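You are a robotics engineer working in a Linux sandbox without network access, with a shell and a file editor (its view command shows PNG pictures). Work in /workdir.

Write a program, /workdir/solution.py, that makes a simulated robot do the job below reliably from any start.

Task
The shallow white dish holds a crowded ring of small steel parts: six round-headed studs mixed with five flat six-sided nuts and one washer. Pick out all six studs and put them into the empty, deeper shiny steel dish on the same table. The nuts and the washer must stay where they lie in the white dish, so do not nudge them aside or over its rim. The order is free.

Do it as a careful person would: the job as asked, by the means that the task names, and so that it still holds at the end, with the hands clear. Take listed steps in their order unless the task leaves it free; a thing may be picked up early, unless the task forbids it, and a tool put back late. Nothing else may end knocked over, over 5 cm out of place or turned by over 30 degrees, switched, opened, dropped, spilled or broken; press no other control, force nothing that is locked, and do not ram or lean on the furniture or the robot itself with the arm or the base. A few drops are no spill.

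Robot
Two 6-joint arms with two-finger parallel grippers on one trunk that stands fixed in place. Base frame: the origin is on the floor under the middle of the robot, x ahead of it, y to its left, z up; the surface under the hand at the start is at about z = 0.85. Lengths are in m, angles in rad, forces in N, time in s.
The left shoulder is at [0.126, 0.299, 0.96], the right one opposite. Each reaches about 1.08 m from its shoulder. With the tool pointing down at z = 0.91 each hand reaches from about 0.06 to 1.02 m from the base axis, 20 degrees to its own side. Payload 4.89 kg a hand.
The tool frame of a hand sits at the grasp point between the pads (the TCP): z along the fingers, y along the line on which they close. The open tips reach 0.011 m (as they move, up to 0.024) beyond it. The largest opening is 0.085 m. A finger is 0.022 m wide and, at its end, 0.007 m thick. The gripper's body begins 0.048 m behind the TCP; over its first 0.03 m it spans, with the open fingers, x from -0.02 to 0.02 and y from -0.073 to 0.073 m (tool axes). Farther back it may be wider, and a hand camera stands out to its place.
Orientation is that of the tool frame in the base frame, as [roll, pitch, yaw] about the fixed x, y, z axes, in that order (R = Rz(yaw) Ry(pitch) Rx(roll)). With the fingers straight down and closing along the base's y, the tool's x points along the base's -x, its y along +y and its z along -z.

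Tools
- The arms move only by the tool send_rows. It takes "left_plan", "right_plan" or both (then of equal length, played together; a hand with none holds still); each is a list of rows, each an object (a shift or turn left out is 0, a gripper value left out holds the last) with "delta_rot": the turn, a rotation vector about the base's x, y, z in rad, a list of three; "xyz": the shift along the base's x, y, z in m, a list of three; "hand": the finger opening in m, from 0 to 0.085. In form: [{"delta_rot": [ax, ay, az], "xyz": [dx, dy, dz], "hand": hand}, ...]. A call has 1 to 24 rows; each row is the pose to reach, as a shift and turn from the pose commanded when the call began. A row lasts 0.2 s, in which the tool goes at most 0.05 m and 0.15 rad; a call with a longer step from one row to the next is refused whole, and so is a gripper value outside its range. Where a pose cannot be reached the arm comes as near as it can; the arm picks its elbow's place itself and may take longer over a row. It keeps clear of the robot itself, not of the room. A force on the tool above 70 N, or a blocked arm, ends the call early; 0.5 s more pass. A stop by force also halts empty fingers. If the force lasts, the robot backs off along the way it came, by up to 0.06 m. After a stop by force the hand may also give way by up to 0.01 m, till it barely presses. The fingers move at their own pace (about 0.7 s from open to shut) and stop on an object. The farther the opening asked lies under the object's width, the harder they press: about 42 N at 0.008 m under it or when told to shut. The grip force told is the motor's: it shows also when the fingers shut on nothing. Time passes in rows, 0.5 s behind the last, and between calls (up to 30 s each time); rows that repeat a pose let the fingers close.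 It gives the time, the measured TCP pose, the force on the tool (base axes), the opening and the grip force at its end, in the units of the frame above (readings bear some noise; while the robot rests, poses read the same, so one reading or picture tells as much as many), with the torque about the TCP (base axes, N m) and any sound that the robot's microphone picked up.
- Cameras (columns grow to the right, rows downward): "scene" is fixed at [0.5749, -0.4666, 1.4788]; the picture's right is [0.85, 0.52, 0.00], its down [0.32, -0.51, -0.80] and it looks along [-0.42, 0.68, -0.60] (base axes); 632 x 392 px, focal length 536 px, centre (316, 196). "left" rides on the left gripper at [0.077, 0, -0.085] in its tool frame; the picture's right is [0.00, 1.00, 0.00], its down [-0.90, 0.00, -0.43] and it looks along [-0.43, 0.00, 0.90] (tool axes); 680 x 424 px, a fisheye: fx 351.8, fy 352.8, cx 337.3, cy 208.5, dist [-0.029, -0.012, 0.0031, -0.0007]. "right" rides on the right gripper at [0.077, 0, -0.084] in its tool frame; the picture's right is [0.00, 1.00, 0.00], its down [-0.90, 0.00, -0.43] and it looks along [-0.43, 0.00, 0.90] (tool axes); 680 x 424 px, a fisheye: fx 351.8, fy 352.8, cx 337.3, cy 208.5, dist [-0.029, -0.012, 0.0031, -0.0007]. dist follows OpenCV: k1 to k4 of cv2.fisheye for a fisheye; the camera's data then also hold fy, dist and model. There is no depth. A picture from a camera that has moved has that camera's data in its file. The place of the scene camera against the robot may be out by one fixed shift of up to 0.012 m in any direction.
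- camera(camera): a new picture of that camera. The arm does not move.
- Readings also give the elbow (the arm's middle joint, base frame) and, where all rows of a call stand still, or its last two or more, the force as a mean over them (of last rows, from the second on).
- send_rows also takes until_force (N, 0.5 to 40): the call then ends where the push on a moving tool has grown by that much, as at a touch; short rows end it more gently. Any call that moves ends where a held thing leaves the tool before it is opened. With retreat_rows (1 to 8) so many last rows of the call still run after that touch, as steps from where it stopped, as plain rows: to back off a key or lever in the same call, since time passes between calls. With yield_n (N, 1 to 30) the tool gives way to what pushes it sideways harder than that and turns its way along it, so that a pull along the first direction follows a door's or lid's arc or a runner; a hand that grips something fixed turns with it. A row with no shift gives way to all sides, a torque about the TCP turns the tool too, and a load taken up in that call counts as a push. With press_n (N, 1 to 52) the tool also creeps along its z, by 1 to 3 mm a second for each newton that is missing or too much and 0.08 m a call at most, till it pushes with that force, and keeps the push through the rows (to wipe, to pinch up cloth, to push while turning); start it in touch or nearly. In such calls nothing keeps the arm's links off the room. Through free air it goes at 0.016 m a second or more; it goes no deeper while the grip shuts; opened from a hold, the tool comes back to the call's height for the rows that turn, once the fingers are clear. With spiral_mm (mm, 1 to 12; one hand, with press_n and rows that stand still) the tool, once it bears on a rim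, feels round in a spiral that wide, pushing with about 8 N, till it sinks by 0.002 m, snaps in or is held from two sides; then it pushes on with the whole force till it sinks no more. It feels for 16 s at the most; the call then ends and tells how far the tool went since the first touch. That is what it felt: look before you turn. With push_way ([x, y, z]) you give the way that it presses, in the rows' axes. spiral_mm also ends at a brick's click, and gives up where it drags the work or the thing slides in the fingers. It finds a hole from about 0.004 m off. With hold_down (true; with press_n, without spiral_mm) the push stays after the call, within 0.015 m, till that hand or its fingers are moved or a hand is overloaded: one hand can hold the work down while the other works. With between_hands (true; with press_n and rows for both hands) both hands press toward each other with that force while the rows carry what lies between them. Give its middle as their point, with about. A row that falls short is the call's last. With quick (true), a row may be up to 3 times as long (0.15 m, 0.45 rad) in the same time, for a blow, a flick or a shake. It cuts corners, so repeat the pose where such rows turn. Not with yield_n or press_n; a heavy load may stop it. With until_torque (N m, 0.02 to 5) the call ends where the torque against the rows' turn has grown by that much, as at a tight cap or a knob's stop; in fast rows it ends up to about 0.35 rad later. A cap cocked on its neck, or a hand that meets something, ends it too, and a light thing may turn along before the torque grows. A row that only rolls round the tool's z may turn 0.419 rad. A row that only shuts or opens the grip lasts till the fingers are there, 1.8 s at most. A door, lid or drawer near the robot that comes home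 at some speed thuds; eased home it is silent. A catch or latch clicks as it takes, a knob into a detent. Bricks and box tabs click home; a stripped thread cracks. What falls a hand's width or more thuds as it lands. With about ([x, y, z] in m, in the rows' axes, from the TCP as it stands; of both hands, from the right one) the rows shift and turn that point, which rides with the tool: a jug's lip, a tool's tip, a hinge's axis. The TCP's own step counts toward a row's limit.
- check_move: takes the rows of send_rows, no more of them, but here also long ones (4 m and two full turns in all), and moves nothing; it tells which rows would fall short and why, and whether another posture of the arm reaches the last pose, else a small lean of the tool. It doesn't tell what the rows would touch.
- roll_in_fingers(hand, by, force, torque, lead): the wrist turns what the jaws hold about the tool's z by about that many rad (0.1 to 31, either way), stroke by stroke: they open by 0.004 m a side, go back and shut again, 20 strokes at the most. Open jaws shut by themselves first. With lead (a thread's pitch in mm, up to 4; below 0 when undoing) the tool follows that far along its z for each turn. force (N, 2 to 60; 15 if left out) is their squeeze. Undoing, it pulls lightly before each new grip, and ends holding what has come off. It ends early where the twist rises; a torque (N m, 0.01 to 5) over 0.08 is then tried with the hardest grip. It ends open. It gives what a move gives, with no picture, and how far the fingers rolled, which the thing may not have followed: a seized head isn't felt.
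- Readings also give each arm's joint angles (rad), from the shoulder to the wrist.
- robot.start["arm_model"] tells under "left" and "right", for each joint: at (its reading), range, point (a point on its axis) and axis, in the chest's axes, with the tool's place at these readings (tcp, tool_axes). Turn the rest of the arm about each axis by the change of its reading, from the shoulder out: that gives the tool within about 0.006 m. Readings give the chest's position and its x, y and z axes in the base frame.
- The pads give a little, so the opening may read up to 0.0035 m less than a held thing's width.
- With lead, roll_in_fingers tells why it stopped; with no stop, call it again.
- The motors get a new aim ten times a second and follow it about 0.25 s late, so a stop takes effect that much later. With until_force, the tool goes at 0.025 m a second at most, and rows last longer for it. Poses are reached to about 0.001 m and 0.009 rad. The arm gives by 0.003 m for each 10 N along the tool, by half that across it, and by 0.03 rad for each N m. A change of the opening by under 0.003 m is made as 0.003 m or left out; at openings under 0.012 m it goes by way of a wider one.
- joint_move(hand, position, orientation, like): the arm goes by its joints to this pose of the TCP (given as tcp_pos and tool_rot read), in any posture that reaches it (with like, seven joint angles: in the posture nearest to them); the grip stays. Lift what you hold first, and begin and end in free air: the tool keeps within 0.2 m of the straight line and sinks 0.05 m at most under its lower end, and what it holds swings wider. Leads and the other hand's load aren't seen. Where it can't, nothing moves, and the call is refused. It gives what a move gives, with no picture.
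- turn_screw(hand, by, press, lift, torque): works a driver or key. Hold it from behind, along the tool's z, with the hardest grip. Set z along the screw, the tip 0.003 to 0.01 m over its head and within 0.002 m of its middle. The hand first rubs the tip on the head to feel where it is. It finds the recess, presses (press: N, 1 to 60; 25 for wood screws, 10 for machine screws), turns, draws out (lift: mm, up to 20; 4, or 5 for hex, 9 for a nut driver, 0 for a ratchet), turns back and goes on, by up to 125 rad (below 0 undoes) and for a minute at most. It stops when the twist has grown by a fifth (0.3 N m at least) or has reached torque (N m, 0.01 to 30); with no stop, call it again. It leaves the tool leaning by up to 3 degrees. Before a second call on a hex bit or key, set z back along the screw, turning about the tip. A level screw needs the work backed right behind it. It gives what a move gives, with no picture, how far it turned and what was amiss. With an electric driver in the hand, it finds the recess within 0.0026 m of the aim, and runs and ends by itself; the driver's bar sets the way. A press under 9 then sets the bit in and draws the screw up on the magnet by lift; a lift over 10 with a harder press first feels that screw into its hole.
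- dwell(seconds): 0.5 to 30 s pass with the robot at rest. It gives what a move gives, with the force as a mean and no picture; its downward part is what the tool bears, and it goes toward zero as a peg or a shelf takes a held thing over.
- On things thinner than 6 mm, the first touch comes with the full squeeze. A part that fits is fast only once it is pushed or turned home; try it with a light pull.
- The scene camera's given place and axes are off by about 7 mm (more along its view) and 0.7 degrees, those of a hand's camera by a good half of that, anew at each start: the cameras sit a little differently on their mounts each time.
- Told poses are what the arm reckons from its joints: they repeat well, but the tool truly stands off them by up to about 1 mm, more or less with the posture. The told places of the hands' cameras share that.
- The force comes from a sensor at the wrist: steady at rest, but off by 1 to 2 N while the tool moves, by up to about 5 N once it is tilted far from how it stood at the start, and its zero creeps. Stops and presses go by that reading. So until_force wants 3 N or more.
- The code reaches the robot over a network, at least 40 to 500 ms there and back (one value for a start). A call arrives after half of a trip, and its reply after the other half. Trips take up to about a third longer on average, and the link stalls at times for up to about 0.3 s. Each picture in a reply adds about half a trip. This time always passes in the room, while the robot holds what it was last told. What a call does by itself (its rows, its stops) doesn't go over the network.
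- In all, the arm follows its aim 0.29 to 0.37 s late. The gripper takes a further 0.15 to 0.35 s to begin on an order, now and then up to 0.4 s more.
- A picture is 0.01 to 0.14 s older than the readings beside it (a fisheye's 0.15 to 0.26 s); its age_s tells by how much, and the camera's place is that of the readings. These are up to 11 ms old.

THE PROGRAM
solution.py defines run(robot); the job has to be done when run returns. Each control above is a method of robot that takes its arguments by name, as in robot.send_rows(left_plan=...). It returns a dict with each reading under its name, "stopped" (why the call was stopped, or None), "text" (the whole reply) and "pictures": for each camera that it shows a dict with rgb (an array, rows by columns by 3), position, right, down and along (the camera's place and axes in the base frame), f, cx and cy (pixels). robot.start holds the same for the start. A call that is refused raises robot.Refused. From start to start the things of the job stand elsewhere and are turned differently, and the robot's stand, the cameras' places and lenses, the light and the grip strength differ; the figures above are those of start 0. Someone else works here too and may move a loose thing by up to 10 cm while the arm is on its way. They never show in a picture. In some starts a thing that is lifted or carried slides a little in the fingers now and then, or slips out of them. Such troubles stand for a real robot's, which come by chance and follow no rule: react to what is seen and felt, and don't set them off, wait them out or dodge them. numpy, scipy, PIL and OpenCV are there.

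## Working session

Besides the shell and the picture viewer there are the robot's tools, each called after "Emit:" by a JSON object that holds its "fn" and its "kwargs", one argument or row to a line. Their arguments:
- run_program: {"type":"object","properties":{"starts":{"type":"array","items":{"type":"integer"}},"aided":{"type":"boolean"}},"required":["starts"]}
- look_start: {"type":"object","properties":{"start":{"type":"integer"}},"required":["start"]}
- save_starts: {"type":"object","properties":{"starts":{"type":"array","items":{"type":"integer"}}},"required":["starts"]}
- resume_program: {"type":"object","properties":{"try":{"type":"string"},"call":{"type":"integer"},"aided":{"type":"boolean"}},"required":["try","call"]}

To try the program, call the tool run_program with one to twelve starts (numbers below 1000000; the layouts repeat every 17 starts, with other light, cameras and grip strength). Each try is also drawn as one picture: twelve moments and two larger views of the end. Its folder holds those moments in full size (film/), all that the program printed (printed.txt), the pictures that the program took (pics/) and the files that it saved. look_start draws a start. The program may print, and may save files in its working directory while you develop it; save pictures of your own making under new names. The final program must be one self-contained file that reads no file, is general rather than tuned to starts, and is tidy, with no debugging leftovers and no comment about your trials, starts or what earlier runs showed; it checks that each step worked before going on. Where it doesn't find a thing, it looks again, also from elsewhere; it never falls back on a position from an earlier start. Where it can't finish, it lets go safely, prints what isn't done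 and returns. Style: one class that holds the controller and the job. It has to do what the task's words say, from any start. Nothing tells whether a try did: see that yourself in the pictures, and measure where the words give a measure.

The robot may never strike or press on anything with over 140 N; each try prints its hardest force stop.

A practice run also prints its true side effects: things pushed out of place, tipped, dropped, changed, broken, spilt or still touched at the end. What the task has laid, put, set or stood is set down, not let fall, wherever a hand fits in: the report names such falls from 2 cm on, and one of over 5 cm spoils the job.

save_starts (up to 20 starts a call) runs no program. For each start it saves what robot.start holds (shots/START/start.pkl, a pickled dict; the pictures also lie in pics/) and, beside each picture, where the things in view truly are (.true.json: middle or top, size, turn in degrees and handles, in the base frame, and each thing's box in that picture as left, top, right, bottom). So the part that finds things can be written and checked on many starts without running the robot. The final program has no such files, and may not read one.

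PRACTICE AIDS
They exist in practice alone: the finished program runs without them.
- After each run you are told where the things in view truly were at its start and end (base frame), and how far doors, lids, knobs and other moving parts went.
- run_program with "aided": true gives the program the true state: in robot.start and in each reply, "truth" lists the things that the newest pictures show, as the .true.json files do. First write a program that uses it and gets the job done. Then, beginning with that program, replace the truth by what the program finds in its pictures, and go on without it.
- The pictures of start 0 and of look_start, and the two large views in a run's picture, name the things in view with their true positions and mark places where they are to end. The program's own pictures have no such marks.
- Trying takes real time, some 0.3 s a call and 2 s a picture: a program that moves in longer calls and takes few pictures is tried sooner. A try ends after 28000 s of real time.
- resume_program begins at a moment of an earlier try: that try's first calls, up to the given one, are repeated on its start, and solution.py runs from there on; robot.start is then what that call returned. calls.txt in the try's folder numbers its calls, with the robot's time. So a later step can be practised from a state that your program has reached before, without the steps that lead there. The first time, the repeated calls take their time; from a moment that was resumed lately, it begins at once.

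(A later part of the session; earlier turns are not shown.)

```bash
cd /workdir; sed -n 1,420p src/final.py
```

```text
"""Move the six studs from the white dish into the steel dish, leaving nuts and washer alone.

The parts are found by matching their outlines to hand-camera pictures from several sides.
Each stud is gripped where the fingers keep clear of its neighbours, and is set down by touch.
"""

import heapq
import itertools
from collections import namedtuple

import cv2
import numpy as np
from numpy.lib.stride_tricks import sliding_window_view
from scipy.ndimage import map_coordinates
from scipy.optimize import least_squares, minimize
from scipy.spatial.transform import Rotation

Dish = namedtuple("Dish", "name rim_radius rim_z floor_radius floor_z")
# A stud's point is the middle of its head, and its axis runs from foot to head.
Part = namedtuple("Part", "kind point axis score", defaults=[0.0])
View = namedtuple("View", "picture grey free eye axes")
EdgeMap = namedtuple("EdgeMap", "eye low z cell layers seen")
Grasp = namedtuple("Grasp", "merit stud floor_z point yaw width opening")

UP = np.array([0.0, 0.0, 1.0])
SIDES = {"left": 1, "right": -1}

# The bench and the things on it.
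TABLE_Z = 0.85
BENCH_LOW, BENCH_HIGH = np.array([0.2, -0.62]), np.array([0.56, 0.48])  # the free strip of the table
WHITE = Dish("white dish", 0.0948, 0.8725, 0.085, 0.854)
STEEL = Dish("steel dish", 0.076, 0.892, 0.058, 0.864)
STUDS = 6
HEAD_RADIUS, HEAD_THICKNESS, CHAMFER, RECESS_RADIUS = 0.00675, 0.005, 0.0011, 0.00175
SHANK_RADIUS, SHANK_LENGTH = 0.004, 0.0145
FOOT = HEAD_THICKNESS / 2 + SHANK_LENGTH  # from the head's middle to the shank's end
LYING_PITCH = np.arctan2(HEAD_RADIUS - SHANK_RADIUS, SHANK_LENGTH)
NUT_RADIUS, NUT_HOLE, NUT_HEIGHT = 0.0095, 0.004, 0.008
WASHER_RADIUS, WASHER_HOLE, WASHER_HEIGHT = 0.012, 0.00625, 0.0025

# The gripper.
TIP, TIP_WIDE_OPEN = 0.0235, 0.011  # how far the fingertips reach beyond the TCP
FINGER_WIDTH, FINGER_THICKNESS = 0.022, 0.0075
WIDE_OPEN, EMPTY = 0.085, 0.003
RELEASE = 0.009  # how much the fingers open to let go
TOUCH = 4.0  # N
MOUNT_PLAY = np.array([0.003, 0.003, 0.006, 0.004, 0.004, 0.003])  # a camera's usual shift and turn

# Heights and ways.
HOVER_Z, OVERVIEW_Z, TRAVEL_Z = 0.932, 1.12, 1.22
CARRY_Z = STEEL.rim_z + 0.012  # of a carried stud's lowest point
PARKING = [(0.36, 0.55), (0.15, 0.83), (-0.1, 0.87)]  # of the left hand; mirrored for the right
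LOOKOUTS = [(0.38, 0.45), (0.38, 0.22)]
CALIBRATION_VIEWS = [(OVERVIEW_Z, 0.0), (1.0, 1.2), (1.0, -1.2), (1.0, 0.0)]  # height, yaw
FIRST_LOOK = [(0.985, yaw) for yaw in (0.9, -0.9, 0.0)]
SECOND_LOOK = [(0.995, yaw) for yaw in (-1.3, -0.45, 1.3, 0.45)]

# Scores of a match, and patience.
FAINT, LIKELY, CLEAR = 0.23, 0.27, 0.4
MAX_PICKS, TRIES_IF_CLEAR, TRIES_IF_FAINT = 30, 5, 3


# Geometry

def unit(vector):
    return vector / max(np.linalg.norm(vector), 1e-12)


def distance(a, b):
    """The level distance between two points."""
    return np.linalg.norm(np.subtract(a[:2], b[:2]))


def heading(yaw, pitch=0.0):
    return np.array([np.cos(yaw) * np.cos(pitch), np.sin(yaw) * np.cos(pitch), np.sin(pitch)])


def finger_axes(yaw):
    """The level directions along the pads and along the closing line."""
    return np.array([heading(yaw)[:2], heading(yaw + np.pi / 2)[:2]])


def pointing_down(yaw):
    """The tool's orientation; at yaw 0 the camera is on the robot's side of the hand."""
    return Rotation.from_euler("xyz", [np.pi, 0.0, np.pi + yaw])


def circle(radius, z, count):
    """Points and tangents of a level circle."""
    angle = np.arange(count) * 2 * np.pi / count
    cos, sin, zero = np.cos(angle), np.sin(angle), np.zeros(count)
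    return np.c_[radius * cos, radius * sin, zero + z], np.c_[-sin, cos, zero]


def grid(low, high, step):
    """The points of a level rectangle, as an array of rows by columns by (x, y)."""
    xs, ys = (a + step * np.arange(int(round((b - a) / step))) for a, b in zip(low, high))
    return np.stack(np.meshgrid(xs, ys), axis=-1)


# Shapes of the parts

def is_lying(part):
    return part.kind == "stud" and abs(part.axis[2]) < 0.99


def resting_poses(floor_z, among_nuts):
    """The ways in which parts can rest on a level floor: upright, upside down, lying or leaning."""
    lying = HEAD_RADIUS * np.cos(LYING_PITCH) + HEAD_THICKNESS / 2 * np.sin(LYING_PITCH)
    poses = [("stud", FOOT, UP), ("stud", HEAD_THICKNESS / 2, -UP)]
    poses += [("stud", lying, heading(yaw, LYING_PITCH)) for yaw in np.radians(range(0, 360, 12))]
    if among_nuts:
        poses += [("stud", 0.015, heading(yaw, np.pi / 4)) for yaw in np.radians(range(0, 360, 20))]
        poses += [("nut", 0.0, heading(yaw)) for yaw in np.radians(range(0, 60, 15))]
        poses += [("washer", 0.0, UP)]
    return [Part(kind, (floor_z + height) * UP, axis) for kind, height, axis in poses]


def footprint(part):
    """The room that a part takes, as discs: rows of x, y, radius and top z."""
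    x, y, z = part.point
    if part.kind == "nut":
        return np.array([[x, y, NUT_RADIUS, z + NUT_HEIGHT]])
    if part.kind == "washer":
        return np.array([[x, y, WASHER_RADIUS, z + WASHER_HEIGHT]])
    if not is_lying(part):
        return np.array([[x, y, HEAD_RADIUS, z + (HEAD_THICKNESS / 2 if part.axis[2] > 0 else FOOT)]])
    across = unit(np.cross(UP, part.axis))
    head = [(part.point + s * across, 0.0032, HEAD_RADIUS) for s in (-0.0038, 0.0, 0.0038)]
    shank = [(part.point - s * part.axis, 0.0043, SHANK_RADIUS) for s in (0.005, 0.009, 0.0135)]
    return np.array([[p[0], p[1], radius, p[2] + rise] for p, radius, rise in head + shank])


def wall(dish, xy):
    """A dish's sloping wall, as two rings of discs."""
    rings = [circle(dish.floor_radius + 0.003, dish.floor_z + 0.012, 180)[0],
             circle(dish.rim_radius - 0.002, dish.rim_z, 180)[0]]
    return np.insert(np.vstack(rings) + [*xy, 0.0], 2, 0.002, axis=1)


def outline(part, eye):
    """The lines that show from an eye: offsets from the part's point, tangents, and which are sheen."""
    if part.kind == "stud":
        return stud_outline(part.axis, unit(eye - part.point), is_lying(part))
    if part.kind == "washer":
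        edges = [circle(WASHER_HOLE, WASHER_HEIGHT, 24), circle(WASHER_RADIUS, WASHER_HEIGHT, 36)]
    else:
        edges = [circle(NUT_HOLE, NUT_HEIGHT, 30), hexagon(np.arctan2(part.axis[1], part.axis[0]))]
    points, tangents = (np.concatenate(column) for column in zip(*edges))
    return points, tangents, np.full(len(points), int(part.kind == "washer"))


def hexagon(yaw):
    """Points and tangents of a nut's six upper edges."""
    points, tangents = [], []
    for side in yaw + np.arange(6) * np.pi / 3:
        along = heading(side + np.pi / 2)
        for s in np.linspace(-0.0033, 0.0033, 4):
            points.append(0.87 * NUT_RADIUS * heading(side) + s * along + 0.85 * NUT_HEIGHT * UP)
            tangents.append(along)
    return np.array(points), np.array(tangents)


def stud_outline(axis, to_eye, with_sheen):
    """A stud's visible lines: the rims and flanks of two cylinders, and the sheen along them."""
    near = unit(to_eye - (to_eye @ axis) * axis + 1e-6)
    frame = np.array([near, np.cross(axis, near), axis])
    ray_near, _, ray_axis = frame @ to_eye + 1e-9
    half = HEAD_THICKNESS / 2
    cylinders = [(HEAD_RADIUS, -half, half - CHAMFER), (SHANK_RADIUS, -FOOT, -half)]
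    rims = [circle(HEAD_RADIUS, half - CHAMFER, 36), circle(HEAD_RADIUS, -half, 30), circle(SHANK_RADIUS, -FOOT, 20)]
    if ray_axis > 0.25:  # the recess is the surest mark, so it gets many points
        rims.append(circle(RECESS_RADIUS, half, int(40 * ray_axis)))
    lines = [(points, tangents, np.zeros(len(points), int)) for points, tangents in rims]
    for radius, low, high in cylinders:
        count = int((high - low) * ray_near / 0.0012)
        levels = low + (np.arange(count) + 0.5) * (high - low) / max(count, 1)
        stripes = np.linspace(-0.75, 0.75, int(radius / 0.001)) if with_sheen else []
        for side in (-1.0, 1.0, *stripes):
            points = np.c_[np.full((count, 2), [radius * np.sqrt(1 - side ** 2), radius * side]), levels]
            lines.append((points, np.tile(UP, (count, 1)), np.full(count, int(abs(side) < 1))))
    points, tangents, sheen = (np.concatenate(column) for column in zip(*lines))
    shown = np.ones(len(points), bool)
    for radius, low, high in cylinders:
        chord = np.sqrt(np.maximum((0.98 * radius) ** 2 - points[:, 1] ** 2, 0.0))
        radial = (np.array([-chord, chord]) - points[:, 0]) / ray_near
        axial = np.sort((np.array([[low], [high]]) - points[:, 2]) / ray_axis, axis=0)
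        enters = np.maximum(np.maximum(radial[0], axial[0]), 0.0)
        shown &= np.minimum(radial[1], axial[1]) - enters < 0.0003
    return points[shown] @ frame, tangents[shown] @ frame, sheen[shown]


# Pictures

def pixels(picture, seen):
    """Pixels of points that are given in the camera's axes."""
    if picture.get("model") == "fisheye":
        radius = np.maximum(np.hypot(seen[..., 0], seen[..., 1]), 1e-9)
        angle = np.minimum(np.arctan2(radius, seen[..., 2]), 1.5)
        scale = angle * np.polyval([*picture["dist"][::-1], 1.0], angle ** 2) / radius
    else:
        scale = 1.0 / np.maximum(seen[..., 2], 1e-3)
    return np.stack([picture["cx"] + picture["f"] * seen[..., 0] * scale,
                     picture["cy"] + picture.get("fy", picture["f"]) * seen[..., 1] * scale], axis=-1)


def make_view(picture, opening=None):
    """A picture with its told camera pose; for a hand's camera, the gripper is masked out."""
    grey = np.log(picture["rgb"].astype(np.float32).mean(axis=2) + 20.0)
    free = np.zeros(grey.shape, np.float32)
    free[2:-2, 2:-2] = 1.0
    if opening is not None:
        tool_to_camera = np.array([[0.0, 1.0, 0.0], [-0.903, 0.0, -0.43], [-0.43, 0.0, 0.903]])
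        tip = np.interp(opening, [0.04, WIDE_OPEN], [TIP, TIP_WIDE_OPEN]) + 0.006
        inner = opening / 2 - 0.006 if opening > 0.02 else 0.0
        profile = [(inner, tip), (opening / 2 + 0.016, tip), (inner, -0.08), (0.12, -0.045)]
        for side in (-1, 1):
            corners = np.array([[x, side * y, z] for x in (-0.016, 0.016) for y, z in profile])
            seen = (corners - [0.077, 0.0, -0.085]) @ tool_to_camera.T
            cv2.fillConvexPoly(free, cv2.convexHull(pixels(picture, seen).astype(np.int32)), 0.0)
    axes = np.array([picture[key] for key in ("right", "down", "along")], float)
    return View(picture, grey, free, np.array(picture["position"], float), axes)


def remounted(view, mount):
    """The view with its camera shifted and turned in its own axes."""
    return view._replace(eye=view.eye + mount[:3] @ view.axes,
                         axes=Rotation.from_rotvec(mount[3:]).as_matrix() @ view.axes)


def sample(view, points):
    """Brightness at a 2-D array of base-frame points, and whether each is in sight."""
    where = pixels(view.picture, (points - view.eye) @ view.axes.T).astype(np.float32)
    return (cv2.remap(view.grey, where, None, cv2.INTER_CUBIC, borderMode=cv2.BORDER_REPLICATE),
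            cv2.remap(view.free, where, None, cv2.INTER_LINEAR) > 0.99)


def blur(image, sigma):
    return cv2.GaussianBlur(image, (0, 0), sigma)


def make_edge_map(view, low, high, z, cell):
    """A view's lines, laid out on a level plane: one layer of sharp edges and one of sheen.

    Each cell holds a line's strength with its doubled direction as a complex number, so that
    it does not matter whether shiny steel looks brighter or darker than its ground.
    """
    grey, in_sight = sample(view, np.insert(grid(low, high, cell), 2, z, axis=-1))
    seen = cv2.erode(in_sight.astype(np.float32), np.ones((5, 5), np.uint8))
    dy, dx = np.gradient(blur(grey, 0.8))
    energy = dx * dx + dy * dy
    noise = 4 * np.median(energy[in_sight]) + 1e-5 if in_sight.any() else 1.0
    tensor = np.dstack([dx * dx - dy * dy, 2 * dx * dy]) * seen[..., None]
    edges = tensor / (blur(energy, 2.0) + noise)[..., None]
    sheen = blur(tensor, 1.0) / (blur(energy, 1.0) + noise + 0.0004)[..., None]
    layers = np.array([edges - blur(edges, 3.0), sheen])
    layers = ((layers[..., 0] + 1j * layers[..., 1]) * seen).astype(np.complex64)
    return EdgeMap(view.eye, np.array(low), z, cell, layers, seen)


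def cells(edge_map, points):
    """The rows and the columns in which base-frame points appear in a map."""
    rays = points - edge_map.eye
    hits = edge_map.eye + rays * (edge_map.z - edge_map.eye[2]) / rays[:, 2:]
    return ((hits[:, :2] - edge_map.low) / edge_map.cell).T[::-1]


def erase(edge_map, points):
    """Take the lines through these points out of a map."""
    rest = np.ones(edge_map.seen.shape, np.uint8)
    for row, column in np.rint(cells(edge_map, points)).T:
        cv2.circle(rest, (int(column), int(row)), 4, 0, -1)
    edge_map.layers[:] *= rest


# Finding the dishes

def rim_scores(view, dish, low, high, cell):
    """The edge strength along a dish's rim, for each place in a grid; it may look a little off in size."""
    margin = int(1.03 * dish.rim_radius / cell) + 4
    edges = make_edge_map(view, low - margin * cell, high + margin * cell, dish.rim_z, cell).layers[0]
    x, y = np.meshgrid(*[np.arange(-margin, margin + 1)] * 2)
    scores = []
    for scale in (0.97, 1.0, 1.03):
        ring = np.exp(-0.5 * ((np.hypot(x, y) - scale * dish.rim_radius / cell) / 0.7) ** 2)
        kernel = (ring / ring.sum() * np.exp(2j * np.arctan2(y, x))).astype(np.complex64)
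        scores.append(sum(cv2.filter2D(take(edges).copy(), -1, take(kernel).copy()) for take in (np.real, np.imag)))
    return np.max(scores, axis=0)[margin:-margin, margin:-margin]


def find_rim(views, dish, low, high, cell):
    """The best place for a dish within a rectangle, and its score over views that agree roughly."""
    scores = np.array([rim_scores(view, dish, low, high, cell) for view in views])
    nearby = np.ones((int(0.03 / cell) | 1,) * 2, np.uint8)
    support = np.linalg.norm([cv2.dilate(score, nearby) for score in scores], axis=0)
    row, column = np.unravel_index((support + scores.max(axis=0)).argmax(), support.shape)
    return low + cell * np.array([column, row]), float(support[row, column])


def rim_rays(view, dish, xy, band):
    """Rays, in the camera's axes, to a bright rim's outer edge."""
    outward = circle(1.0, 0.0, 180)[0]
    radii = dish.rim_radius + np.arange(-band, band, 0.0002)
    points = np.array([*xy, dish.rim_z]) + outward[:, None] * radii[:, None]
    grey, in_sight = sample(view, points)
    edge = (grey[:, :-4] - grey[:, 4:]).argmax(axis=1) + 2
    return (points[np.arange(len(points)), edge][in_sight.all(axis=1)] - view.eye) @ view.axes.T


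def fit_mount(views, dish, near):
    """Fit a hand camera's mount and a dish's place to its rim, seen from several sides.

    Returns both, and the rim's median misfit in the worst view.
    """
    state = np.r_[np.zeros(6), find_rim(views[:1], dish, near - 0.12, near + 0.12, 0.002)[0]]

    def rim_errors(trial):
        for view, rays in zip(views, edges):
            view = remounted(view, trial[:6])
            rays = rays @ view.axes
            hits = view.eye[:2] + rays[:, :2] * (dish.rim_z - view.eye[2]) / rays[:, 2:]
            yield np.linalg.norm(hits - trial[6:], axis=1) - dish.rim_radius

    def misfits(trial):
        errors = np.concatenate(list(rim_errors(trial))) / 0.0005
        return np.r_[errors / (1 + errors ** 2) ** 0.25, trial[:6] / MOUNT_PLAY]

    for band in (0.03, 0.02, 0.01, 0.005, 0.003):
        edges = [rim_rays(remounted(view, state[:6]), dish, state[6:], band) for view in views]
        state = least_squares(misfits, state, x_scale=0.001).x
    misfit = max(np.median(np.abs(errors)) if len(errors) else np.inf for errors in rim_errors(state))
    return state[:6], state[6:], misfit


# Finding the parts

def part_maps(views, xy, reach, floor_z):
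    """Fine edge maps of the square round xy, at about the height of the small parts."""
    return [make_edge_map(view, xy - reach - 0.05, xy + reach + 0.05, floor_z + 0.01, 0.0005) for view in views]


def trace(edge_map, part):
    """Where a part's lines fall in a map, as (layer, row, column), and their weighted directions."""
    offsets, tangents, layer = outline(part, edge_map.eye)
    rays = part.point + offsets - edge_map.eye
    flat = tangents - rays * tangents[:, 2:] / rays[:, 2:]
    along = flat[:, 0] + 1j * flat[:, 1]
    length = np.minimum(np.abs(along), 1.0)
    return (np.vstack([layer, cells(edge_map, part.point + offsets)]),
            -np.exp(-2j * np.angle(along)) * length / length.sum())


def match(maps, part):
    """The mean strength of the lines where a part would show them."""
    strength = share = 0.0
    for edge_map in maps:
        where, directions = trace(edge_map, part)
        strength += (map_coordinates(edge_map.layers, where, order=1) @ directions).real
        share += map_coordinates(edge_map.seen, where[1:], order=1) @ np.abs(directions)
    return float(strength / max(share, 0.8 * min(len(maps), 2)))


def match_tile(maps, part, size):
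    """The same for a square of shifts round the part's place, by whole cells."""
    strength = share = 0.0
    for edge_map in maps:
        where, directions = trace(edge_map, part)
        layer, row, column = np.rint(where).astype(int)
        row, column = (np.clip(a - size // 2, 0, b - size) for a, b in zip((row, column), edge_map.seen.shape))
        lines = sliding_window_view(edge_map.layers, (size, size), axis=(1, 2))[layer, row, column]
        seen = sliding_window_view(edge_map.seen, (size, size))[row, column]
        strength += np.einsum("i,ijk", directions.astype(np.complex64), lines).real
        share += np.einsum("i,ijk", np.abs(directions).astype(np.float32), seen)
    return strength / np.maximum(share, 0.8 * min(len(maps), 2))


def fit_part(maps, part):
    """Shift a part, and turn and tip a lying stud, until it fits the pictures best."""
    yaw, pitch = np.arctan2(part.axis[1], part.axis[0]), np.arcsin(part.axis[2])
    count = 2 if not is_lying(part) else 3 if len(maps) == 1 else 5

    def moved(step):
        x, y, turn, z, tip = np.r_[step, np.zeros(5 - count)]
        axis = heading(yaw + 0.1 * turn, pitch + 0.1 * tip) if is_lying(part) else part.axis
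        return Part(part.kind, part.point + 0.001 * np.array([x, y, z]), axis)

    simplex = np.vstack([np.zeros(count), 0.6 * np.eye(count)])
    best = minimize(lambda step: 0.004 * np.sum(step[3:] ** 2) - match(maps, moved(step)), simplex[0],
                    method="Nelder-Mead", options={"initial_simplex": simplex, "xatol": 0.15, "fatol": 0.005})
    return moved(best.x)._replace(score=-best.fun)


def rough_matches(maps, xy, reach, poses, least):
    """Every pose and place within reach of xy at which the match has a peak."""
    size, cell = 60, maps[0].cell
    tile = size * cell
    span = np.ceil(2 * reach / tile) * tile
    shifts = grid([-tile / 2] * 2, [tile / 2] * 2, cell)
    for middle in grid(xy - (span - tile) / 2, xy + (span + tile) / 2, tile).reshape(-1, 2):
        inside = np.linalg.norm(middle + shifts - xy, axis=-1) <= reach
        for pose in poses if inside.any() else []:
            point = np.array([*middle, pose.point[2]])
            scores = match_tile(maps, pose._replace(point=point), size) * inside
            peaks = (scores >= least) & (scores == cv2.dilate(scores, np.ones((9, 9), np.uint8)))
            for shift, score in zip(shifts[peaks], scores[peaks]):
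                yield pose._replace(point=point + [*shift, 0.0], score=float(score))


def take_parts(maps, xy, reach, poses, least):
    """Fit parts one by one, the best match first. Each uses up its lines in the maps."""
    rough = 0.85 * least
    queue = [(-part.score, number, part) for number, part in enumerate(rough_matches(maps, xy, reach, poses, rough))]
    heapq.heapify(queue)
    parts = []
    while queue:
        _, number, candidate = heapq.heappop(queue)
        scores = match_tile(maps, candidate, 7)
        row, column = np.unravel_index(scores.argmax(), scores.shape)
        if scores.max() < rough:
            continue
```

```bash
cd /workdir; sed -n 420,800p src/final.py
```

```text
            continue
        if queue and scores.max() < -queue[0][0]:
            heapq.heappush(queue, (-scores.max(), number, candidate))
            continue
        candidate = candidate._replace(point=candidate.point + maps[0].cell * np.array([column - 3, row - 3, 0]))
        part = fit_part(maps, candidate)
        if part.score >= least:
            parts.append(part)
            for edge_map in maps:
                erase(edge_map, part.point + outline(part, edge_map.eye)[0])
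    return parts


def find_parts(maps, xy, reach, poses, least):
    """The parts within reach of xy, the clearest first. Clear upright ones claim their lines first."""
    upright = [pose for pose in poses if pose.kind != "stud" or pose.axis[2] > 0.99]
    parts = take_parts(maps, xy, reach, upright, CLEAR) + take_parts(maps, xy, reach, poses, least)
    return sorted(parts, key=lambda part: -part.score)


# Room for the fingers

def clearance(centres, yaw, half_size, tip_z, obstacles):
    """For each centre, how far the box round both fingers keeps from the discs that reach up to it."""
    discs = obstacles[obstacles[:, 3] > tip_z - 0.0015]
    flare = 0.5 * np.maximum(discs[:, 3] - tip_z - 0.012, 0.0)  # the fingers thicken upward
    beyond = np.abs((discs[:, :2] - centres[:, None]) @ finger_axes(yaw).T) - half_size - np.outer(flare, [0, 1])
    apart = np.linalg.norm(np.maximum(beyond, 0.0), axis=-1) + np.minimum(beyond.max(axis=-1), 0.0)
    return (apart - discs[:, 2]).min(axis=1, initial=1.0)


def tip_levels(stud, floor_z):
    """Heights of the fingertips that suit a stud, each with a cost: deep grips hold best."""
    over_floor, over_washer, over_nuts = floor_z + np.array([0.0032, 0.0047, 0.0105])
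    if not is_lying(stud):
        return [(over_washer, 0.0), (over_nuts, 0.002)] if stud.axis[2] > 0 else [(over_nuts, 0.0)]
    if stud.point[2] > over_nuts + 0.002:
        return [(over_washer, 0.0), (over_nuts, 0.001)]
    return [(over_floor, 0.0), (over_washer, 0.001)]


def grasps(stud, floor_z, obstacles):
    """Ways to grip a stud. The merit is the room for the fingers, less costs for a poorer hold."""
    own = footprint(stud)
    obstacles = obstacles[np.linalg.norm(obstacles[:, :2] - stud.point[:2], axis=1) < 0.08]
    shifts = np.linspace(-0.008, 0.008, 17)
    for yaw in np.radians(range(-90, 90, 5)):
        along, closing = finger_axes(yaw)
        endwise = abs(closing @ unit(stud.axis[:2])) if is_lying(stud) else 0.0
        if 0.3 < endwise < 0.98:
            continue
        skew_cost = 0.003 * endwise if endwise < 0.5 else 0.0025 + 0.05 * (1 - endwise)
        shift_costs = 0.2 * np.abs(shifts + 0.006 * along @ stud.axis[:2])
        across = own[:, :2] @ closing
        low, high = (across - own[:, 2]).min(), (across + own[:, 2]).max()
        centres = np.outer(stud.point[:2] @ along + shifts, along) + (low + high) / 2 * closing
        for (tip_z, level_cost), gap in itertools.product(tip_levels(stud, floor_z), (0.0015, 0.0025, 0.004, 0.006)):
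            opening = high - low + 2 * gap
            room = clearance(centres, yaw, [FINGER_WIDTH / 2, opening / 2 + FINGER_THICKNESS], tip_z, obstacles)
            costs = (skew_cost + shift_costs + level_cost) * np.clip(room / 0.004, 0.2, 1.0)
            merits = np.minimum(room, min(gap, 0.0045)) + 0.1 * (np.minimum(room, 0.01) + gap * 1.5) - costs
            best = merits.argmax()
            yield Grasp(merits[best], stud, floor_z, np.array([*centres[best], tip_z + TIP]), yaw, high - low, opening)


def free_spot(grasp, xy, obstacles):
    """The TCP's point and yaw for standing a held stud in the steel dish, filling its far side first."""
    own = footprint(grasp.stud)
    along = np.abs((own[:, :2] - grasp.point[:2]) @ finger_axes(grasp.yaw)[0]) + own[:, 2]
    half_size = [max(FINGER_WIDTH / 2, along.max()), (grasp.width + RELEASE) / 2 + FINGER_THICKNESS]
    z = grasp.point[2] - grasp.floor_z + STEEL.floor_z
    centres = grid(xy - 0.036, xy + 0.039, 0.003).reshape(-1, 2)
    centres = centres[np.linalg.norm(centres - xy, axis=1) < 0.038]
    yaws = np.radians([0, 45, -45, 90])
    room = np.array([clearance(centres, yaw, half_size, z - TIP, obstacles) for yaw in yaws])
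    merits = np.minimum(room, 0.008) + 0.02 * centres[:, 0] - 0.0003 * np.abs(yaws)[:, None]
    turn, place = np.unravel_index(merits.argmax(), merits.shape)
    return np.array([*centres[place], z]), yaws[turn]


class StudSorter:
    """Drives the robot through the job."""

    def __init__(self, robot):
        self.robot = robot
        self.reading = robot.start
        self.aims = {hand: self.measured_pose(hand) for hand in SIDES}
        self.hand = None  # the one that works
        self.mount = np.zeros(6)  # the correction of its camera
        self.places = {}  # dish: where its middle was last seen
        self.stored = []  # the studs last seen in the steel dish
        self.lifted = 0
        self.held = None  # the grasp, while a stud is in the fingers
        self.let_go_at = None
        self.failed = []  # the grasps that came to nothing

    # The job

    def run(self):
        try:
            self.find_dishes()
            self.choose_hand()
            self.calibrate()
            self.move_studs()
        except (RuntimeError, self.robot.Refused) as trouble:
            print(f"Stopped early: {trouble}")
        try:
            self.withdraw()
        except (RuntimeError, self.robot.Refused) as trouble:
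            print(f"The hand could not withdraw: {trouble}")
        if self.missing:
            print(f"Not done: {self.missing} of the {STUDS} studs not seen in the steel dish.")
        else:
            print(f"All {STUDS} studs are in the steel dish.")

    @property
    def missing(self):
        return STUDS - len(self.stored)

    def move_studs(self):
        for _ in range(MAX_PICKS):
            grasp = self.next_grasp()
            if grasp is None:
                return
            if self.pick(grasp):
                self.deliver()
                self.count_stored()
            else:
                self.failed.append(grasp)
        raise RuntimeError("too many picks came to nothing")

    def next_grasp(self):
        """Look for a stud that is still to be moved: in the white dish, then on the table."""
        for stations in (FIRST_LOOK, SECOND_LOOK):
            grasp = self.best_grasp(self.look_into(WHITE, stations), WHITE.floor_z)
            if grasp or not self.missing:
                return grasp
        self.count_stored()
        for xy in self.table_patches() if self.missing else []:
            grasp = self.best_grasp(self.look_at_table(xy), TABLE_Z)
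            if grasp:
                return grasp
        return None

    def best_grasp(self, parts, floor_z):
        """The safest grasp on any of the studs among these parts; None if there is none."""
        studs = [part for part in parts if part.kind == "stud"]
        studs = [stud for rank, stud in enumerate(studs) if rank < self.missing or stud.score >= CLEAR]
        others = [part for part in parts if part.kind != "stud"]
        walls = [wall(dish, xy) for dish, xy in self.places.items()]
        ranked = []
        for stud in studs:
            failed = self.failures(stud)
            if len(failed) >= (TRIES_IF_CLEAR if stud.score >= CLEAR else TRIES_IF_FAINT):
                continue
            obstacles = np.vstack(walls + [footprint(part) for part in studs + others if part is not stud])
            for grasp in grasps(stud, floor_z, obstacles):
                repeats = sum(abs(np.sin(grasp.yaw - old.yaw)) < 0.1 for old in failed)
                if grasp.merit > -0.003:
                    ranked.append((grasp.merit + 0.01 * stud.score - 0.003 * len(failed) - 0.001 * repeats, grasp))
        return max(ranked, key=lambda entry: entry[0])[1] if ranked else None

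    def failures(self, stud):
        return [grasp for grasp in self.failed if distance(grasp.stud.point, stud.point) < 0.004]

    def pick(self, grasp):
        """Check that the stud is still there, and close the fingers on it. True if they hold it."""
        above = [*grasp.point[:2], HOVER_Z]
        self.grip(grasp.opening)
        if not self.move(above, grasp.yaw):
            return False
        stud = fit_part(part_maps([self.look()], grasp.stud.point[:2], 0.0, grasp.floor_z), grasp.stud)
        in_place = stud.score >= LIKELY and distance(stud.point, grasp.stud.point) < 0.0025
        if not in_place and not self.failures(grasp.stud):
            return False
        if self.move(grasp.point, feel=True):
            self.grip(0.0)
            if EMPTY < self.opening < grasp.width + 0.002:
                self.held = grasp
                self.lifted += 1
                return True
            self.grip(grasp.opening)
        self.rise(HOVER_Z)
        return False

    def deliver(self):
        """Carry the held stud low over the rim and set it down in the steel dish, unless it slips out."""
        grasp = self.held
        height = grasp.point[2] - grasp.floor_z + CARRY_Z
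        if not (self.carry([*grasp.point[:2], height]) and self.carry([*self.places[STEEL], height], 0.0)):
            return
        self.track(STEEL, self.look())
        obstacles = [wall(STEEL, self.places[STEEL])] + [footprint(stud) for stud in self.stored]
        for tries_left in (2, 1, 0):
            point, yaw = free_spot(grasp, self.places[STEEL], np.vstack(obstacles))
            if not self.carry([*point[:2], height], yaw):
                return
            self.move(point - 0.004 * UP, feel=True)
            if self.position[2] < point[2] + 0.012 or not tries_left:
                break
            obstacles.append([[*point[:2], 0.015, STEEL.floor_z + 0.02]])
            self.rise(height)
        self.release()

    def carry(self, point, yaw=None):
        """Move with a stud in the fingers. False if it was lost on the way."""
        for _ in range(3):
            arrived = self.move(point, yaw)
            if self.opening < EMPTY:
                self.release()
                return False
            if arrived:
                return True
        raise RuntimeError("the way with the stud is blocked or out of reach")

    def release(self):
        self.let_go_at = self.position[:2]
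        self.grip(self.held.width + RELEASE)
        self.held = None
        self.rise(HOVER_Z)

    def count_stored(self):
        """Count the studs in the steel dish, and look again if there are fewer than were lifted."""
        expected = min(self.lifted, STUDS)
        self.stored = self.look_into(STEEL, FIRST_LOOK)[:expected]
        if len(self.stored) < expected:
            self.stored = max(self.stored, self.look_into(STEEL, SECOND_LOOK)[:expected], key=len)

    def withdraw(self):
        """Put back a stud that is still held, and take the hand clear."""
        if self.held:
            self.rise(HOVER_Z + 0.006)
            self.move([*self.held.point[:2], self.position[2]], self.held.yaw)
            self.move(self.held.point, feel=True)
            self.release()
        if self.hand:
            self.rise(OVERVIEW_Z)

    # Getting ready

    def find_dishes(self):
        """Find both dishes roughly with all cameras, moving the hands to other lookouts if need be."""
        pictures = self.reading["pictures"]
        for lookout in (None, *LOOKOUTS):
            if lookout:
                for hand, side in SIDES.items():
                    self.move([lookout[0], side * lookout[1], TRAVEL_Z], hand=hand)
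                pictures = {camera: self.picture(camera) for camera in ("scene", *SIDES)}
            views = [make_view(picture, self.reading.get(f"{camera}_opening")) for camera, picture in pictures.items()]
            for dish in (WHITE, STEEL):
                xy, score = find_rim(views, dish, BENCH_LOW, BENCH_HIGH, 0.002)
                if score > 0.8:
                    self.places[dish] = xy
            if len(self.places) == 2:
                return
        raise RuntimeError("the two dishes were not found")

    def choose_hand(self):
        """Work with the hand on the dishes' side, and park the other out of its way."""
        on_the_left = self.places[WHITE][1] + self.places[STEEL][1] > -0.05
        hand, idle = ("left", "right") if on_the_left else ("right", "left")
        self.move([0.38, self.aims[idle][0][1], TRAVEL_Z], hand=idle)
        for x, y in PARKING:
            self.move([x, SIDES[idle] * y, TRAVEL_Z], hand=idle)
        self.hand = hand

    def calibrate(self):
        """Find how the hand's camera sits on its mount, from the white dish's rim."""
        for _ in range(3):
            near = self.places[WHITE]
            mount, self.places[WHITE], misfit = fit_mount(self.survey(near, CALIBRATION_VIEWS), WHITE, near)
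            if misfit < 0.0007 and distance(near, self.places[WHITE]) < 0.03:
                self.mount = mount
                return
        raise RuntimeError("the pictures of the white dish do not agree")

    # Looking

    def picture(self, camera):
        return self.robot.camera(camera=camera)["pictures"][camera]

    def look(self):
        return remounted(make_view(self.picture(self.hand), self.opening), self.mount)

    def survey(self, xy, stations):
        """Views of one place from several sides, with the fingers out of the way."""
        if self.opening < WIDE_OPEN - 0.003:
            self.grip(WIDE_OPEN)
        views = []
        for z, yaw in stations:
            self.move(np.array([*xy, z]) + 0.01 * heading(yaw), yaw)
            views.append(self.look())
        return views

    def track(self, dish, view):
        """Find a dish anew near its last place: in this view, or else from higher up."""
        near = self.places[dish]
        for yaw in (None, 0.0, 1.2, -1.2):
            if yaw is not None:
                self.move([*near, OVERVIEW_Z], yaw)
                view = self.look()
            xy, score = find_rim([view], dish, near - 0.13, near + 0.13, 0.001)
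            if score > LIKELY:
                self.places[dish] = xy
                return
        raise RuntimeError(f"the {dish.name} is no longer to be seen")

    def look_into(self, dish, stations):
        """The parts in a dish, the clearest first."""
        for _ in range(3):
            near = self.places[dish]
            views = self.survey(near, stations)
            self.track(dish, views[-1])
            if distance(near, self.places[dish]) < 0.02:
                break
        xy, reach = self.places[dish], dish.floor_radius - 0.003
        maps = part_maps(views, xy, reach, dish.floor_z)
        for edge_map in maps:
            erase(edge_map, circle(dish.floor_radius, dish.floor_z, 360)[0] + [*xy, 0.0])
        return find_parts(maps, xy, reach, resting_poses(dish.floor_z, dish is WHITE), FAINT)

    def look_at_table(self, xy):
        """The studs on the bare table round xy, the clearest first."""
        maps = part_maps(self.survey(xy, FIRST_LOOK), xy, 0.08, TABLE_Z)
        return [stud for stud in find_parts(maps, xy, 0.08, resting_poses(TABLE_Z, False), LIKELY)
                if np.all((BENCH_LOW < stud.point[:2]) & (stud.point[:2] < BENCH_HIGH))
                and all(distance(stud.point, place) > dish.rim_radius for dish, place in self.places.items())]

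    def table_patches(self):
        """Places from which to search the table, beginning where a stud last left the fingers."""
        centre = self.places[WHITE] if self.let_go_at is None else self.let_go_at
        patches = grid(centre - 0.22, centre + 0.33, 0.11).reshape(-1, 2)
        patches = np.unique(np.clip(patches, BENCH_LOW + 0.08, BENCH_HIGH - 0.08), axis=0)
        return sorted(patches, key=lambda xy: distance(xy, centre))

    # Moving

    def measured_pose(self, hand):
        return np.array(self.reading[f"{hand}_tcp_pos"]), Rotation.from_euler("xyz", self.reading[f"{hand}_tool_rot"])

    @property
    def position(self):
        return self.measured_pose(self.hand)[0]

    @property
    def opening(self):
        return self.reading[f"{self.hand}_opening"]

    def grip(self, opening):
        self.reading = self.robot.send_rows(**{f"{self.hand}_plan": [{"hand": float(opening)}]})

    def move(self, point, yaw=None, hand=None, feel=False):
        """Go straight to a pose; with feel, slowly and only as far as a touch. True if it was reached."""
        hand, point = hand or self.hand, np.array(point, float)
        start, turned = self.aims[hand]
        shift = point - start
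        if np.linalg.norm(shift) > 0.9:
            return self.move(start + shift / 2, yaw, hand) and self.move(point, yaw, hand)
        orientation = turned if yaw is None else pointing_down(yaw)
        turn = (orientation * turned.inv()).as_rotvec()
        count = 23 if feel else int(np.ceil(max(np.linalg.norm(shift) / 0.04, np.linalg.norm(turn) / 0.14, 1)))
        rows = [{"xyz": (share * shift).tolist(), "delta_rot": (share * turn).tolist()}
                for share in np.minimum(np.arange(1, count + 2) / count, 1.0)]
        self.reading = self.robot.send_rows(**{f"{hand}_plan": rows}, **({"until_force": TOUCH} if feel else {}))
        pose = self.measured_pose(hand)
        arrived = (not self.reading["stopped"] and np.linalg.norm(pose[0] - point) < 0.003
                   and (pose[1] * orientation.inv()).magnitude() < 0.04)
        self.aims[hand] = (point, orientation) if arrived else pose
        return arrived

    def rise(self, z):
        """Go straight up to this height, unless the hand is above it."""
        for _ in range(3):
            if self.position[2] > z - 0.003 or self.move([*self.aims[self.hand][0][:2], z]):
                return
        raise RuntimeError("the hand cannot rise")


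def run(robot):
    StudSorter(robot).run()
```

```bash
cd /workdir; for f in src/dev.py src/inject.py src/scatter.py tmp/ds2.py tmp/ev2.py tmp/rl.py tmp/brief.sh; do echo "### $f"; cat $f; done
```

```text
### src/dev.py


# ---- development only ----
import pickle, time
_LOG = open('dev.txt', 'w'); _REC = []
def _say(*a): print(*a, file=_LOG, flush=True)
def _lab(p): return p.kind[0] if p.kind != 'stud' else 'L' if is_lying(p) else 'U' if p.axis[2] > 0 else 'I'
def _ps(P): return ' '.join(f'{_lab(p)}{p.score:.2f}({p.point[0]*1e3:.0f},{p.point[1]*1e3:.0f})' for p in P)
_fit = fit_part
def fit_part(maps, part):
    r = _fit(maps, part)
    if len(maps) == 1: _say('   check', _ps([r]), 'shift %.1f' % (1e3 * distance(r.point, part.point)))
    return r
_fm = fit_mount
def fit_mount(*a):
    r = _fm(*a); _say('mount', np.round(r[0] * 1e3, 1), np.round(r[1], 4), round(r[2] * 1e3, 2)); return r
_fr = find_rim
def find_rim(v, d, *a):
    r = _fr(v, d, *a); _say('   rim', d.name, np.round(r[0], 3), round(r[1], 2)); return r
class Dev(StudSorter):
    n = 0
    def picture(self, camera):
        r = self.robot.camera(camera=camera); self.n += 1; self.truth = r.get('truth'); return r['pictures'][camera]
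    def survey(self, xy, stations):
        self.views = super().survey(xy, stations); return self.views
    def keep(self, tag, xy, P):
        _say(f't={self.reading["time"]:.0f} pic{self.n}', tag, _ps(P))
        _REC.append(dict(tag=tag, xy=xy, mount=self.mount, parts=[tuple(p) for p in P], truth=self.truth,
                         pics=[dict(v.picture, rgb=cv2.imencode('.png', v.picture['rgb'])[1]) for v in self.views]))
        return P
    def look_into(self, dish, stations):
        P = super().look_into(dish, stations); return self.keep(dish.name[:5], self.places[dish], P)
    def look_at_table(self, xy): return self.keep('table', xy, super().look_at_table(xy))
    def pick(self, g):
        _say('pick', _ps([g.stud]), 'merit %.1f yaw %.0f w %.1f open %.1f tip %.1f off %.1f' % (g.merit * 1e3, np.degrees(g.yaw), g.width * 1e3, g.opening * 1e3, (g.point[2] - TIP - g.floor_z) * 1e3, 1e3 * distance(g.point, g.stud.point)))
        r = super().pick(g); _say('  ->', r, self.opening); return r
    def move(self, point, yaw=None, hand=None, feel=False):
        r = super().move(point, yaw, hand, feel); h = hand or self.hand
        if not r: _say('   !move', h, np.round(point, 4), 'at', self.reading[h + '_tcp_pos'], self.reading[h + '_wrist_force'], self.reading[h + '_opening'], str(self.reading['stopped'])[:40] if self.reading['stopped'] else self.reading['text'][-300:].replace('\n', ' '))
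        return r
    def release(self):
        _say('release at', self.position, self.opening); super().release()
def run(robot):
    try: Dev(robot).run()
    finally: pickle.dump(_REC, open('rec.pkl', 'wb'))
### src/inject.py


class Inject(Dev):
    """Drops studs on purpose, to practise recovery."""
    drops = 0; calls = 0
    def deliver(self):
        rng = self.__dict__.setdefault('rng', np.random.default_rng(int(self.robot.start['left_tcp_pos'][0] * 1e5)))
        g = self.held; h = g.point[2] - g.floor_z + CARRY_Z
        if self.drops < 4 and (self.lifted % 2 == 0):
            mode = ['lift', 'way', 'early', 'way'][self.drops]; self.drops += 1
            if mode == 'lift': self.move([*g.point[:2], g.point[2] + rng.uniform(0.02, 0.05)])
            else:
                self.move([*g.point[:2], h]); d = self.places[STEEL] - g.point[:2]
                self.move([*(g.point[:2] + (d * rng.uniform(0.35, 0.9) if mode == 'way' else unit(d) * rng.uniform(0.015, 0.06))), h], g.yaw)
            self.grip(g.width + 0.012); self.grip(0.0); _say('DROP', mode, self.position)
        super().deliver()
    def keep(self, tag, xy, P):
        r = super().keep(tag, xy, P)
        if self.truth: _say('     true', ' '.join(f"{t['name'].split()[-1][0]}{t['tilt']}({t['centre'][0]*1e3:.0f},{t['centre'][1]*1e3:.0f},{t['centre'][2]*1e3:.0f})" for t in self.truth if 'size' in t and t['size'][0] < 0.03 and t['name'].endswith('stud') and (t['tilt'] > 5 or t['centre'][2] < 0.862)))
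        return r
def run(robot):
    try: Inject(robot).run()
    finally: pickle.dump(_REC, open('rec.pkl', 'wb'))
### src/scatter.py


class Scatter(Dev):
    """Tips the studs over at random places (needs the truth), to gather pictures and hard cases."""
    WHERE = ['white'] * 4 + ['table'] * 2
    def tilted(self, point, yaw, tilt, feel=False):
        global pointing_down
        old = pointing_down
        pointing_down = lambda y: Rotation.from_euler('z', y) * Rotation.from_euler('y', tilt) * old(0)
        try: return self.move(point, yaw, feel=feel)
        finally: pointing_down = old
    def studs(self): return [t for t in self.reading['truth'] if 'size' in t and t['name'].endswith(' stud')]
    def scatter(self):
        rng = np.random.default_rng(int(self.robot.start['pictures']['scene']['rgb'].sum()))
        c, d = self.places[WHITE], self.places[STEEL]
        done = []
        for where in self.WHERE:
            self.grip(0.026)
            for _ in range(3):
                S = [np.array(t['centre'][:2]) for t in self.studs() if t['tilt'] < 10 and distance(t['centre'], c) < 0.068]
                if not S: return
                p = S[0]; a = np.arctan2(*(p - c)[::-1]) + np.pi / 2; yaw = (a + np.pi / 2) % np.pi - np.pi / 2
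                self.move([*p, 0.93], 0.0); self.move([*p, 0.915], yaw)
                if min(distance(t['centre'], p) for t in self.studs()) < 0.002: break
            self.move([*p, 0.889], feel=True); self.grip(0.0); self.move([*p, 0.945])
            for _ in range(999):
                if where == 'white':
                    q = c + heading(rng.uniform(0, 6.3))[:2] * np.sqrt(rng.uniform(0, 0.072 ** 2)); z = 0.9
                    if min([distance(t['centre'], q) for t in self.reading['truth'] if 'size' in t and t['size'][0] < 0.03]) > 0.02: break
                else:
                    q = c + (d - c) * rng.uniform(0, 1) + rng.uniform(-0.09, 0.09, 2); z = 0.896
                    if distance(q, c) > 0.125 and distance(q, d) > 0.12 and 0.3 < q[0] < 0.5: break
            yaw = rng.uniform(-1.2, 1.2); tilt = rng.choice([-0.5, 0.5]); q = q + heading(yaw)[:2] * 0.027 * np.sin(tilt)
            self.move([*q, 0.945], 0.0); self.tilted([*q, 0.945], yaw, tilt); self.tilted([*q, z], yaw, tilt, True)
            self.grip(0.024); self.move([*q, 0.96]); self.move([*q, 0.96], 0.0)
        self.reading = self.robot.dwell(seconds=4)
    def raw(self, tag, xy, stations):
        self.survey(xy, stations); self.keep(tag, xy, [])
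    def move_studs(self):
        self.scatter()
        _REC.append(dict(tag='steel', xy=self.places[STEEL], truth=None, parts=[]))
        self.raw('white', self.places[WHITE], FIRST_LOOK); self.raw('white', self.places[WHITE], SECOND_LOOK)
        for t in self.studs():
            if t['centre'][2] < 0.862 and distance(t['centre'], self.places[WHITE]) > 0.09:
                self.raw('table', np.clip(np.array(t['centre'][:2]) + np.random.uniform(-0.04, 0.04, 2), BENCH_LOW + 0.08, BENCH_HIGH - 0.08), FIRST_LOOK)
        print([t['tilt'] for t in self.studs()])
def run(robot):
    try: Scatter(robot).run()
    finally: pickle.dump(_REC, open('rec.pkl', 'wb'))
### tmp/ds2.py
# rebuild sets.pkl: old aided logs + a thinned choice of the recorded surveys that have truth
from ds import *
import os
def from_rec(d,per=2):
    R=rec(d); seen={}; dishes={}
    for r in R:
        if r['tag']!='table': dishes[r['tag']+' dish']=r['xy']
        if not r['truth']: continue
        T=[(t['name'].split()[-1],np.array(t['centre']),t['tilt']) for t in r['truth'] if 'size' in t and t['size'][0]<0.03 and t['name'].split()[-1] in('stud','nut','washer')]
        odd=[t for t in T if t[0]=='stud' and (t[2]>10 or r['tag']=='table') and distance(t[1],r['xy'])<0.08]
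        key=(r['tag'],len(r['pics']),tuple(np.round(r['xy']/0.05)),tuple(tuple(np.round(t[1]/0.01)) for t in odd))
        seen[key]=seen.get(key,0)+1
        if seen[key]<=(per if odd else 1): yield dict(run=d,tag=r['tag'],xy=r['xy'],mount=r['mount'],pics=r['pics'],true=T,dishes=dict(dishes))
if __name__=='__main__':
    S=list(sets())
    for d in sorted(os.listdir('../runs')):
        if os.path.exists(f'../runs/{d}/rec.pkl'): S+=list(from_rec(d))
    pickle.dump(S,open('sets.pkl','wb')); print(len(S),[sum(s['tag']==t for s in S) for t in FL])
### tmp/ev2.py
from rl import *
from multiprocessing import Pool
FL={'white':0.854,'table':0.85,'steel':0.864}
S=pickle.load(open('sets.pkl','rb'))
def one(i):
    s=S[i]; tag=s['tag']; V=views(s); D={'white':WHITE,'steel':STEEL}.get(tag)
    xy=s['dishes'][D.name] if D else s['xy']; reach=D.floor_radius-0.003 if D else 0.08
    M=part_maps(V,xy,reach,FL[tag])
    for m in M if D else []: erase(m,circle(D.floor_radius,D.floor_z,360)[0]+[*xy,0])
    P=find_parts(M,xy,reach,resting_poses(FL[tag],tag=='white'),0.19)
    off=lambda q: tag=='table' and (q[0]>0.56 or any(distance(q,a)<(0.0948 if n[0]=='w' else 0.076) for n,a in s['dishes'].items()))
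    T=[t for t in s['true'] if distance(t[1],xy)<reach+0.008 and not off(t[1])]
    used=set(); rows=[]
    for p in P:
        if off(p.point): continue
        mid=p.point-(0.00725*p.axis if p.kind=='stud' else 0)
        ok=[j for j,t in enumerate(T) if j not in used and t[0]==p.kind and distance(t[1],mid)<0.004 and (p.kind!='stud' or abs(np.degrees(np.arccos(p.axis[2]))-t[2])<40)]
        if ok: used.add(ok[0])
        rows.append((i,tag,'T' if ok else 'F',lab(p),p.score,p,distance(T[ok[0]][1],mid) if ok else 0))
    for j,t in enumerate(T):
        if j not in used and distance(t[1],xy)<reach-0.008: rows.append((i,tag,'M',t[0]+str(t[2]),0,t[1]))
    return rows
def report(rows):
    for tag in FL:
        for tf in 'TF':
            for l in 'ULInw':
                R=[r for r in rows if r[1:4]==(tag,tf,l)]; s=np.sort([r[4] for r in R])
                if len(s): print(tag,tf,l,len(s),*((s[:5],'med',np.median(s).round(2),'err',np.percentile([r[6]*1e3 for r in R],[50,100])) if tf=='T' else (s[::-1][:5],)))
    print('miss',[(r[0],r[1],r[3]) for r in rows if r[2]=='M'])
def show(sel):
    ims=[]
    for r in sel:
        V=views(S[r[0]])
        for v in (V+V)[:3]:
            im=draw(v,[] if r[2]=='M' else [r[5]],np.array(r[5]) if r[2]=='M' else r[5].point-0.007*r[5].axis*is_lying(r[5]),px=200)
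            cv2.putText(im,f'{r[0]} {r[2]} {r[3]} {r[4]:.2f}',(2,12),0,0.42,(0,255,0),1); ims.append(im)
    sheet(ims,9)
if __name__=='__main__':
    with Pool(2) as p: rows=sum(p.map(one,range(len(S)),1),[])
    pickle.dump(rows,open('rows.pkl','wb')); report(rows)
### tmp/rl.py
import sys; sys.path.insert(0,'../src')
from lib import *; import final as F; from final import *
cv2.setNumThreads(1); np.set_printoptions(precision=2,suppress=True,linewidth=170)
def rec(d):
    R=pickle.load(open(f'/workdir/runs/{d}/rec.pkl','rb'))
    for r in R: r['parts']=[Part(*p) for p in r['parts']]
    return R
def views(r): return [remounted(make_view(dict(p,rgb=cv2.imdecode(p['rgb'],1)),0.085),r['mount']) for p in r['pics']]
def draw(v,parts,X,half=0.022,px=240):
    g=np.linspace(-half,half,px); P=np.stack(np.meshgrid(X[0]+g,X[1]+g,[X[2]]),-1)[:,:,0]
    im=cv2.remap(v.picture['rgb'][:,:,::-1],pixels(v.picture,(P-v.eye)@v.axes.T).astype(np.float32),None,cv2.INTER_CUBIC)
    im=cv2.normalize(im,None,0,255,cv2.NORM_MINMAX)
    for p in parts:
        r=p.point+F.outline(p,v.eye)[0]-v.eye; q=(v.eye+r*(X[2]-v.eye[2])/r[:,2:])[:,:2]
        for u in (q-X[:2]+half)/(2*half)*(px-1): cv2.circle(im,tuple(int(round(a)) for a in u),1,(0,0,255),-1)
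    return im
def lab(p): return p.kind[0] if p.kind != 'stud' else 'L' if is_lying(p) else 'U' if p.axis[2] > 0 else 'I'
### tmp/brief.sh
#!/bin/bash
# picks, drops and the truth of odd studs, one line each
grep -v '   rim' runs/$1/dev.txt | sed -E 's/ ?[nw][01]\.[0-9]+\([-0-9,]+\)//g; s/stopped in row/row/; s/\((left|right) hand\).*//' | awk '
/ true /{ if ($0!=last && NF>1) print; last=$0; next}
/^pick/{printf "%s %s m%s y%s w%s o%s tip%s off%s", where,$2,$4,$6,$8,$10,$12,$14; next}
/check/{printf " chk %s %s", substr($2,2,4),$4; next}
/!move/{ if ($0 !~ /row 2[23] *$/) {printf " !(%s)", substr($0,15,110)}; next}
/  -> /{printf " %s %s\n",$2,$3; next}
/^t=/{where=$3; next}
/DROP/{print; next}'
```

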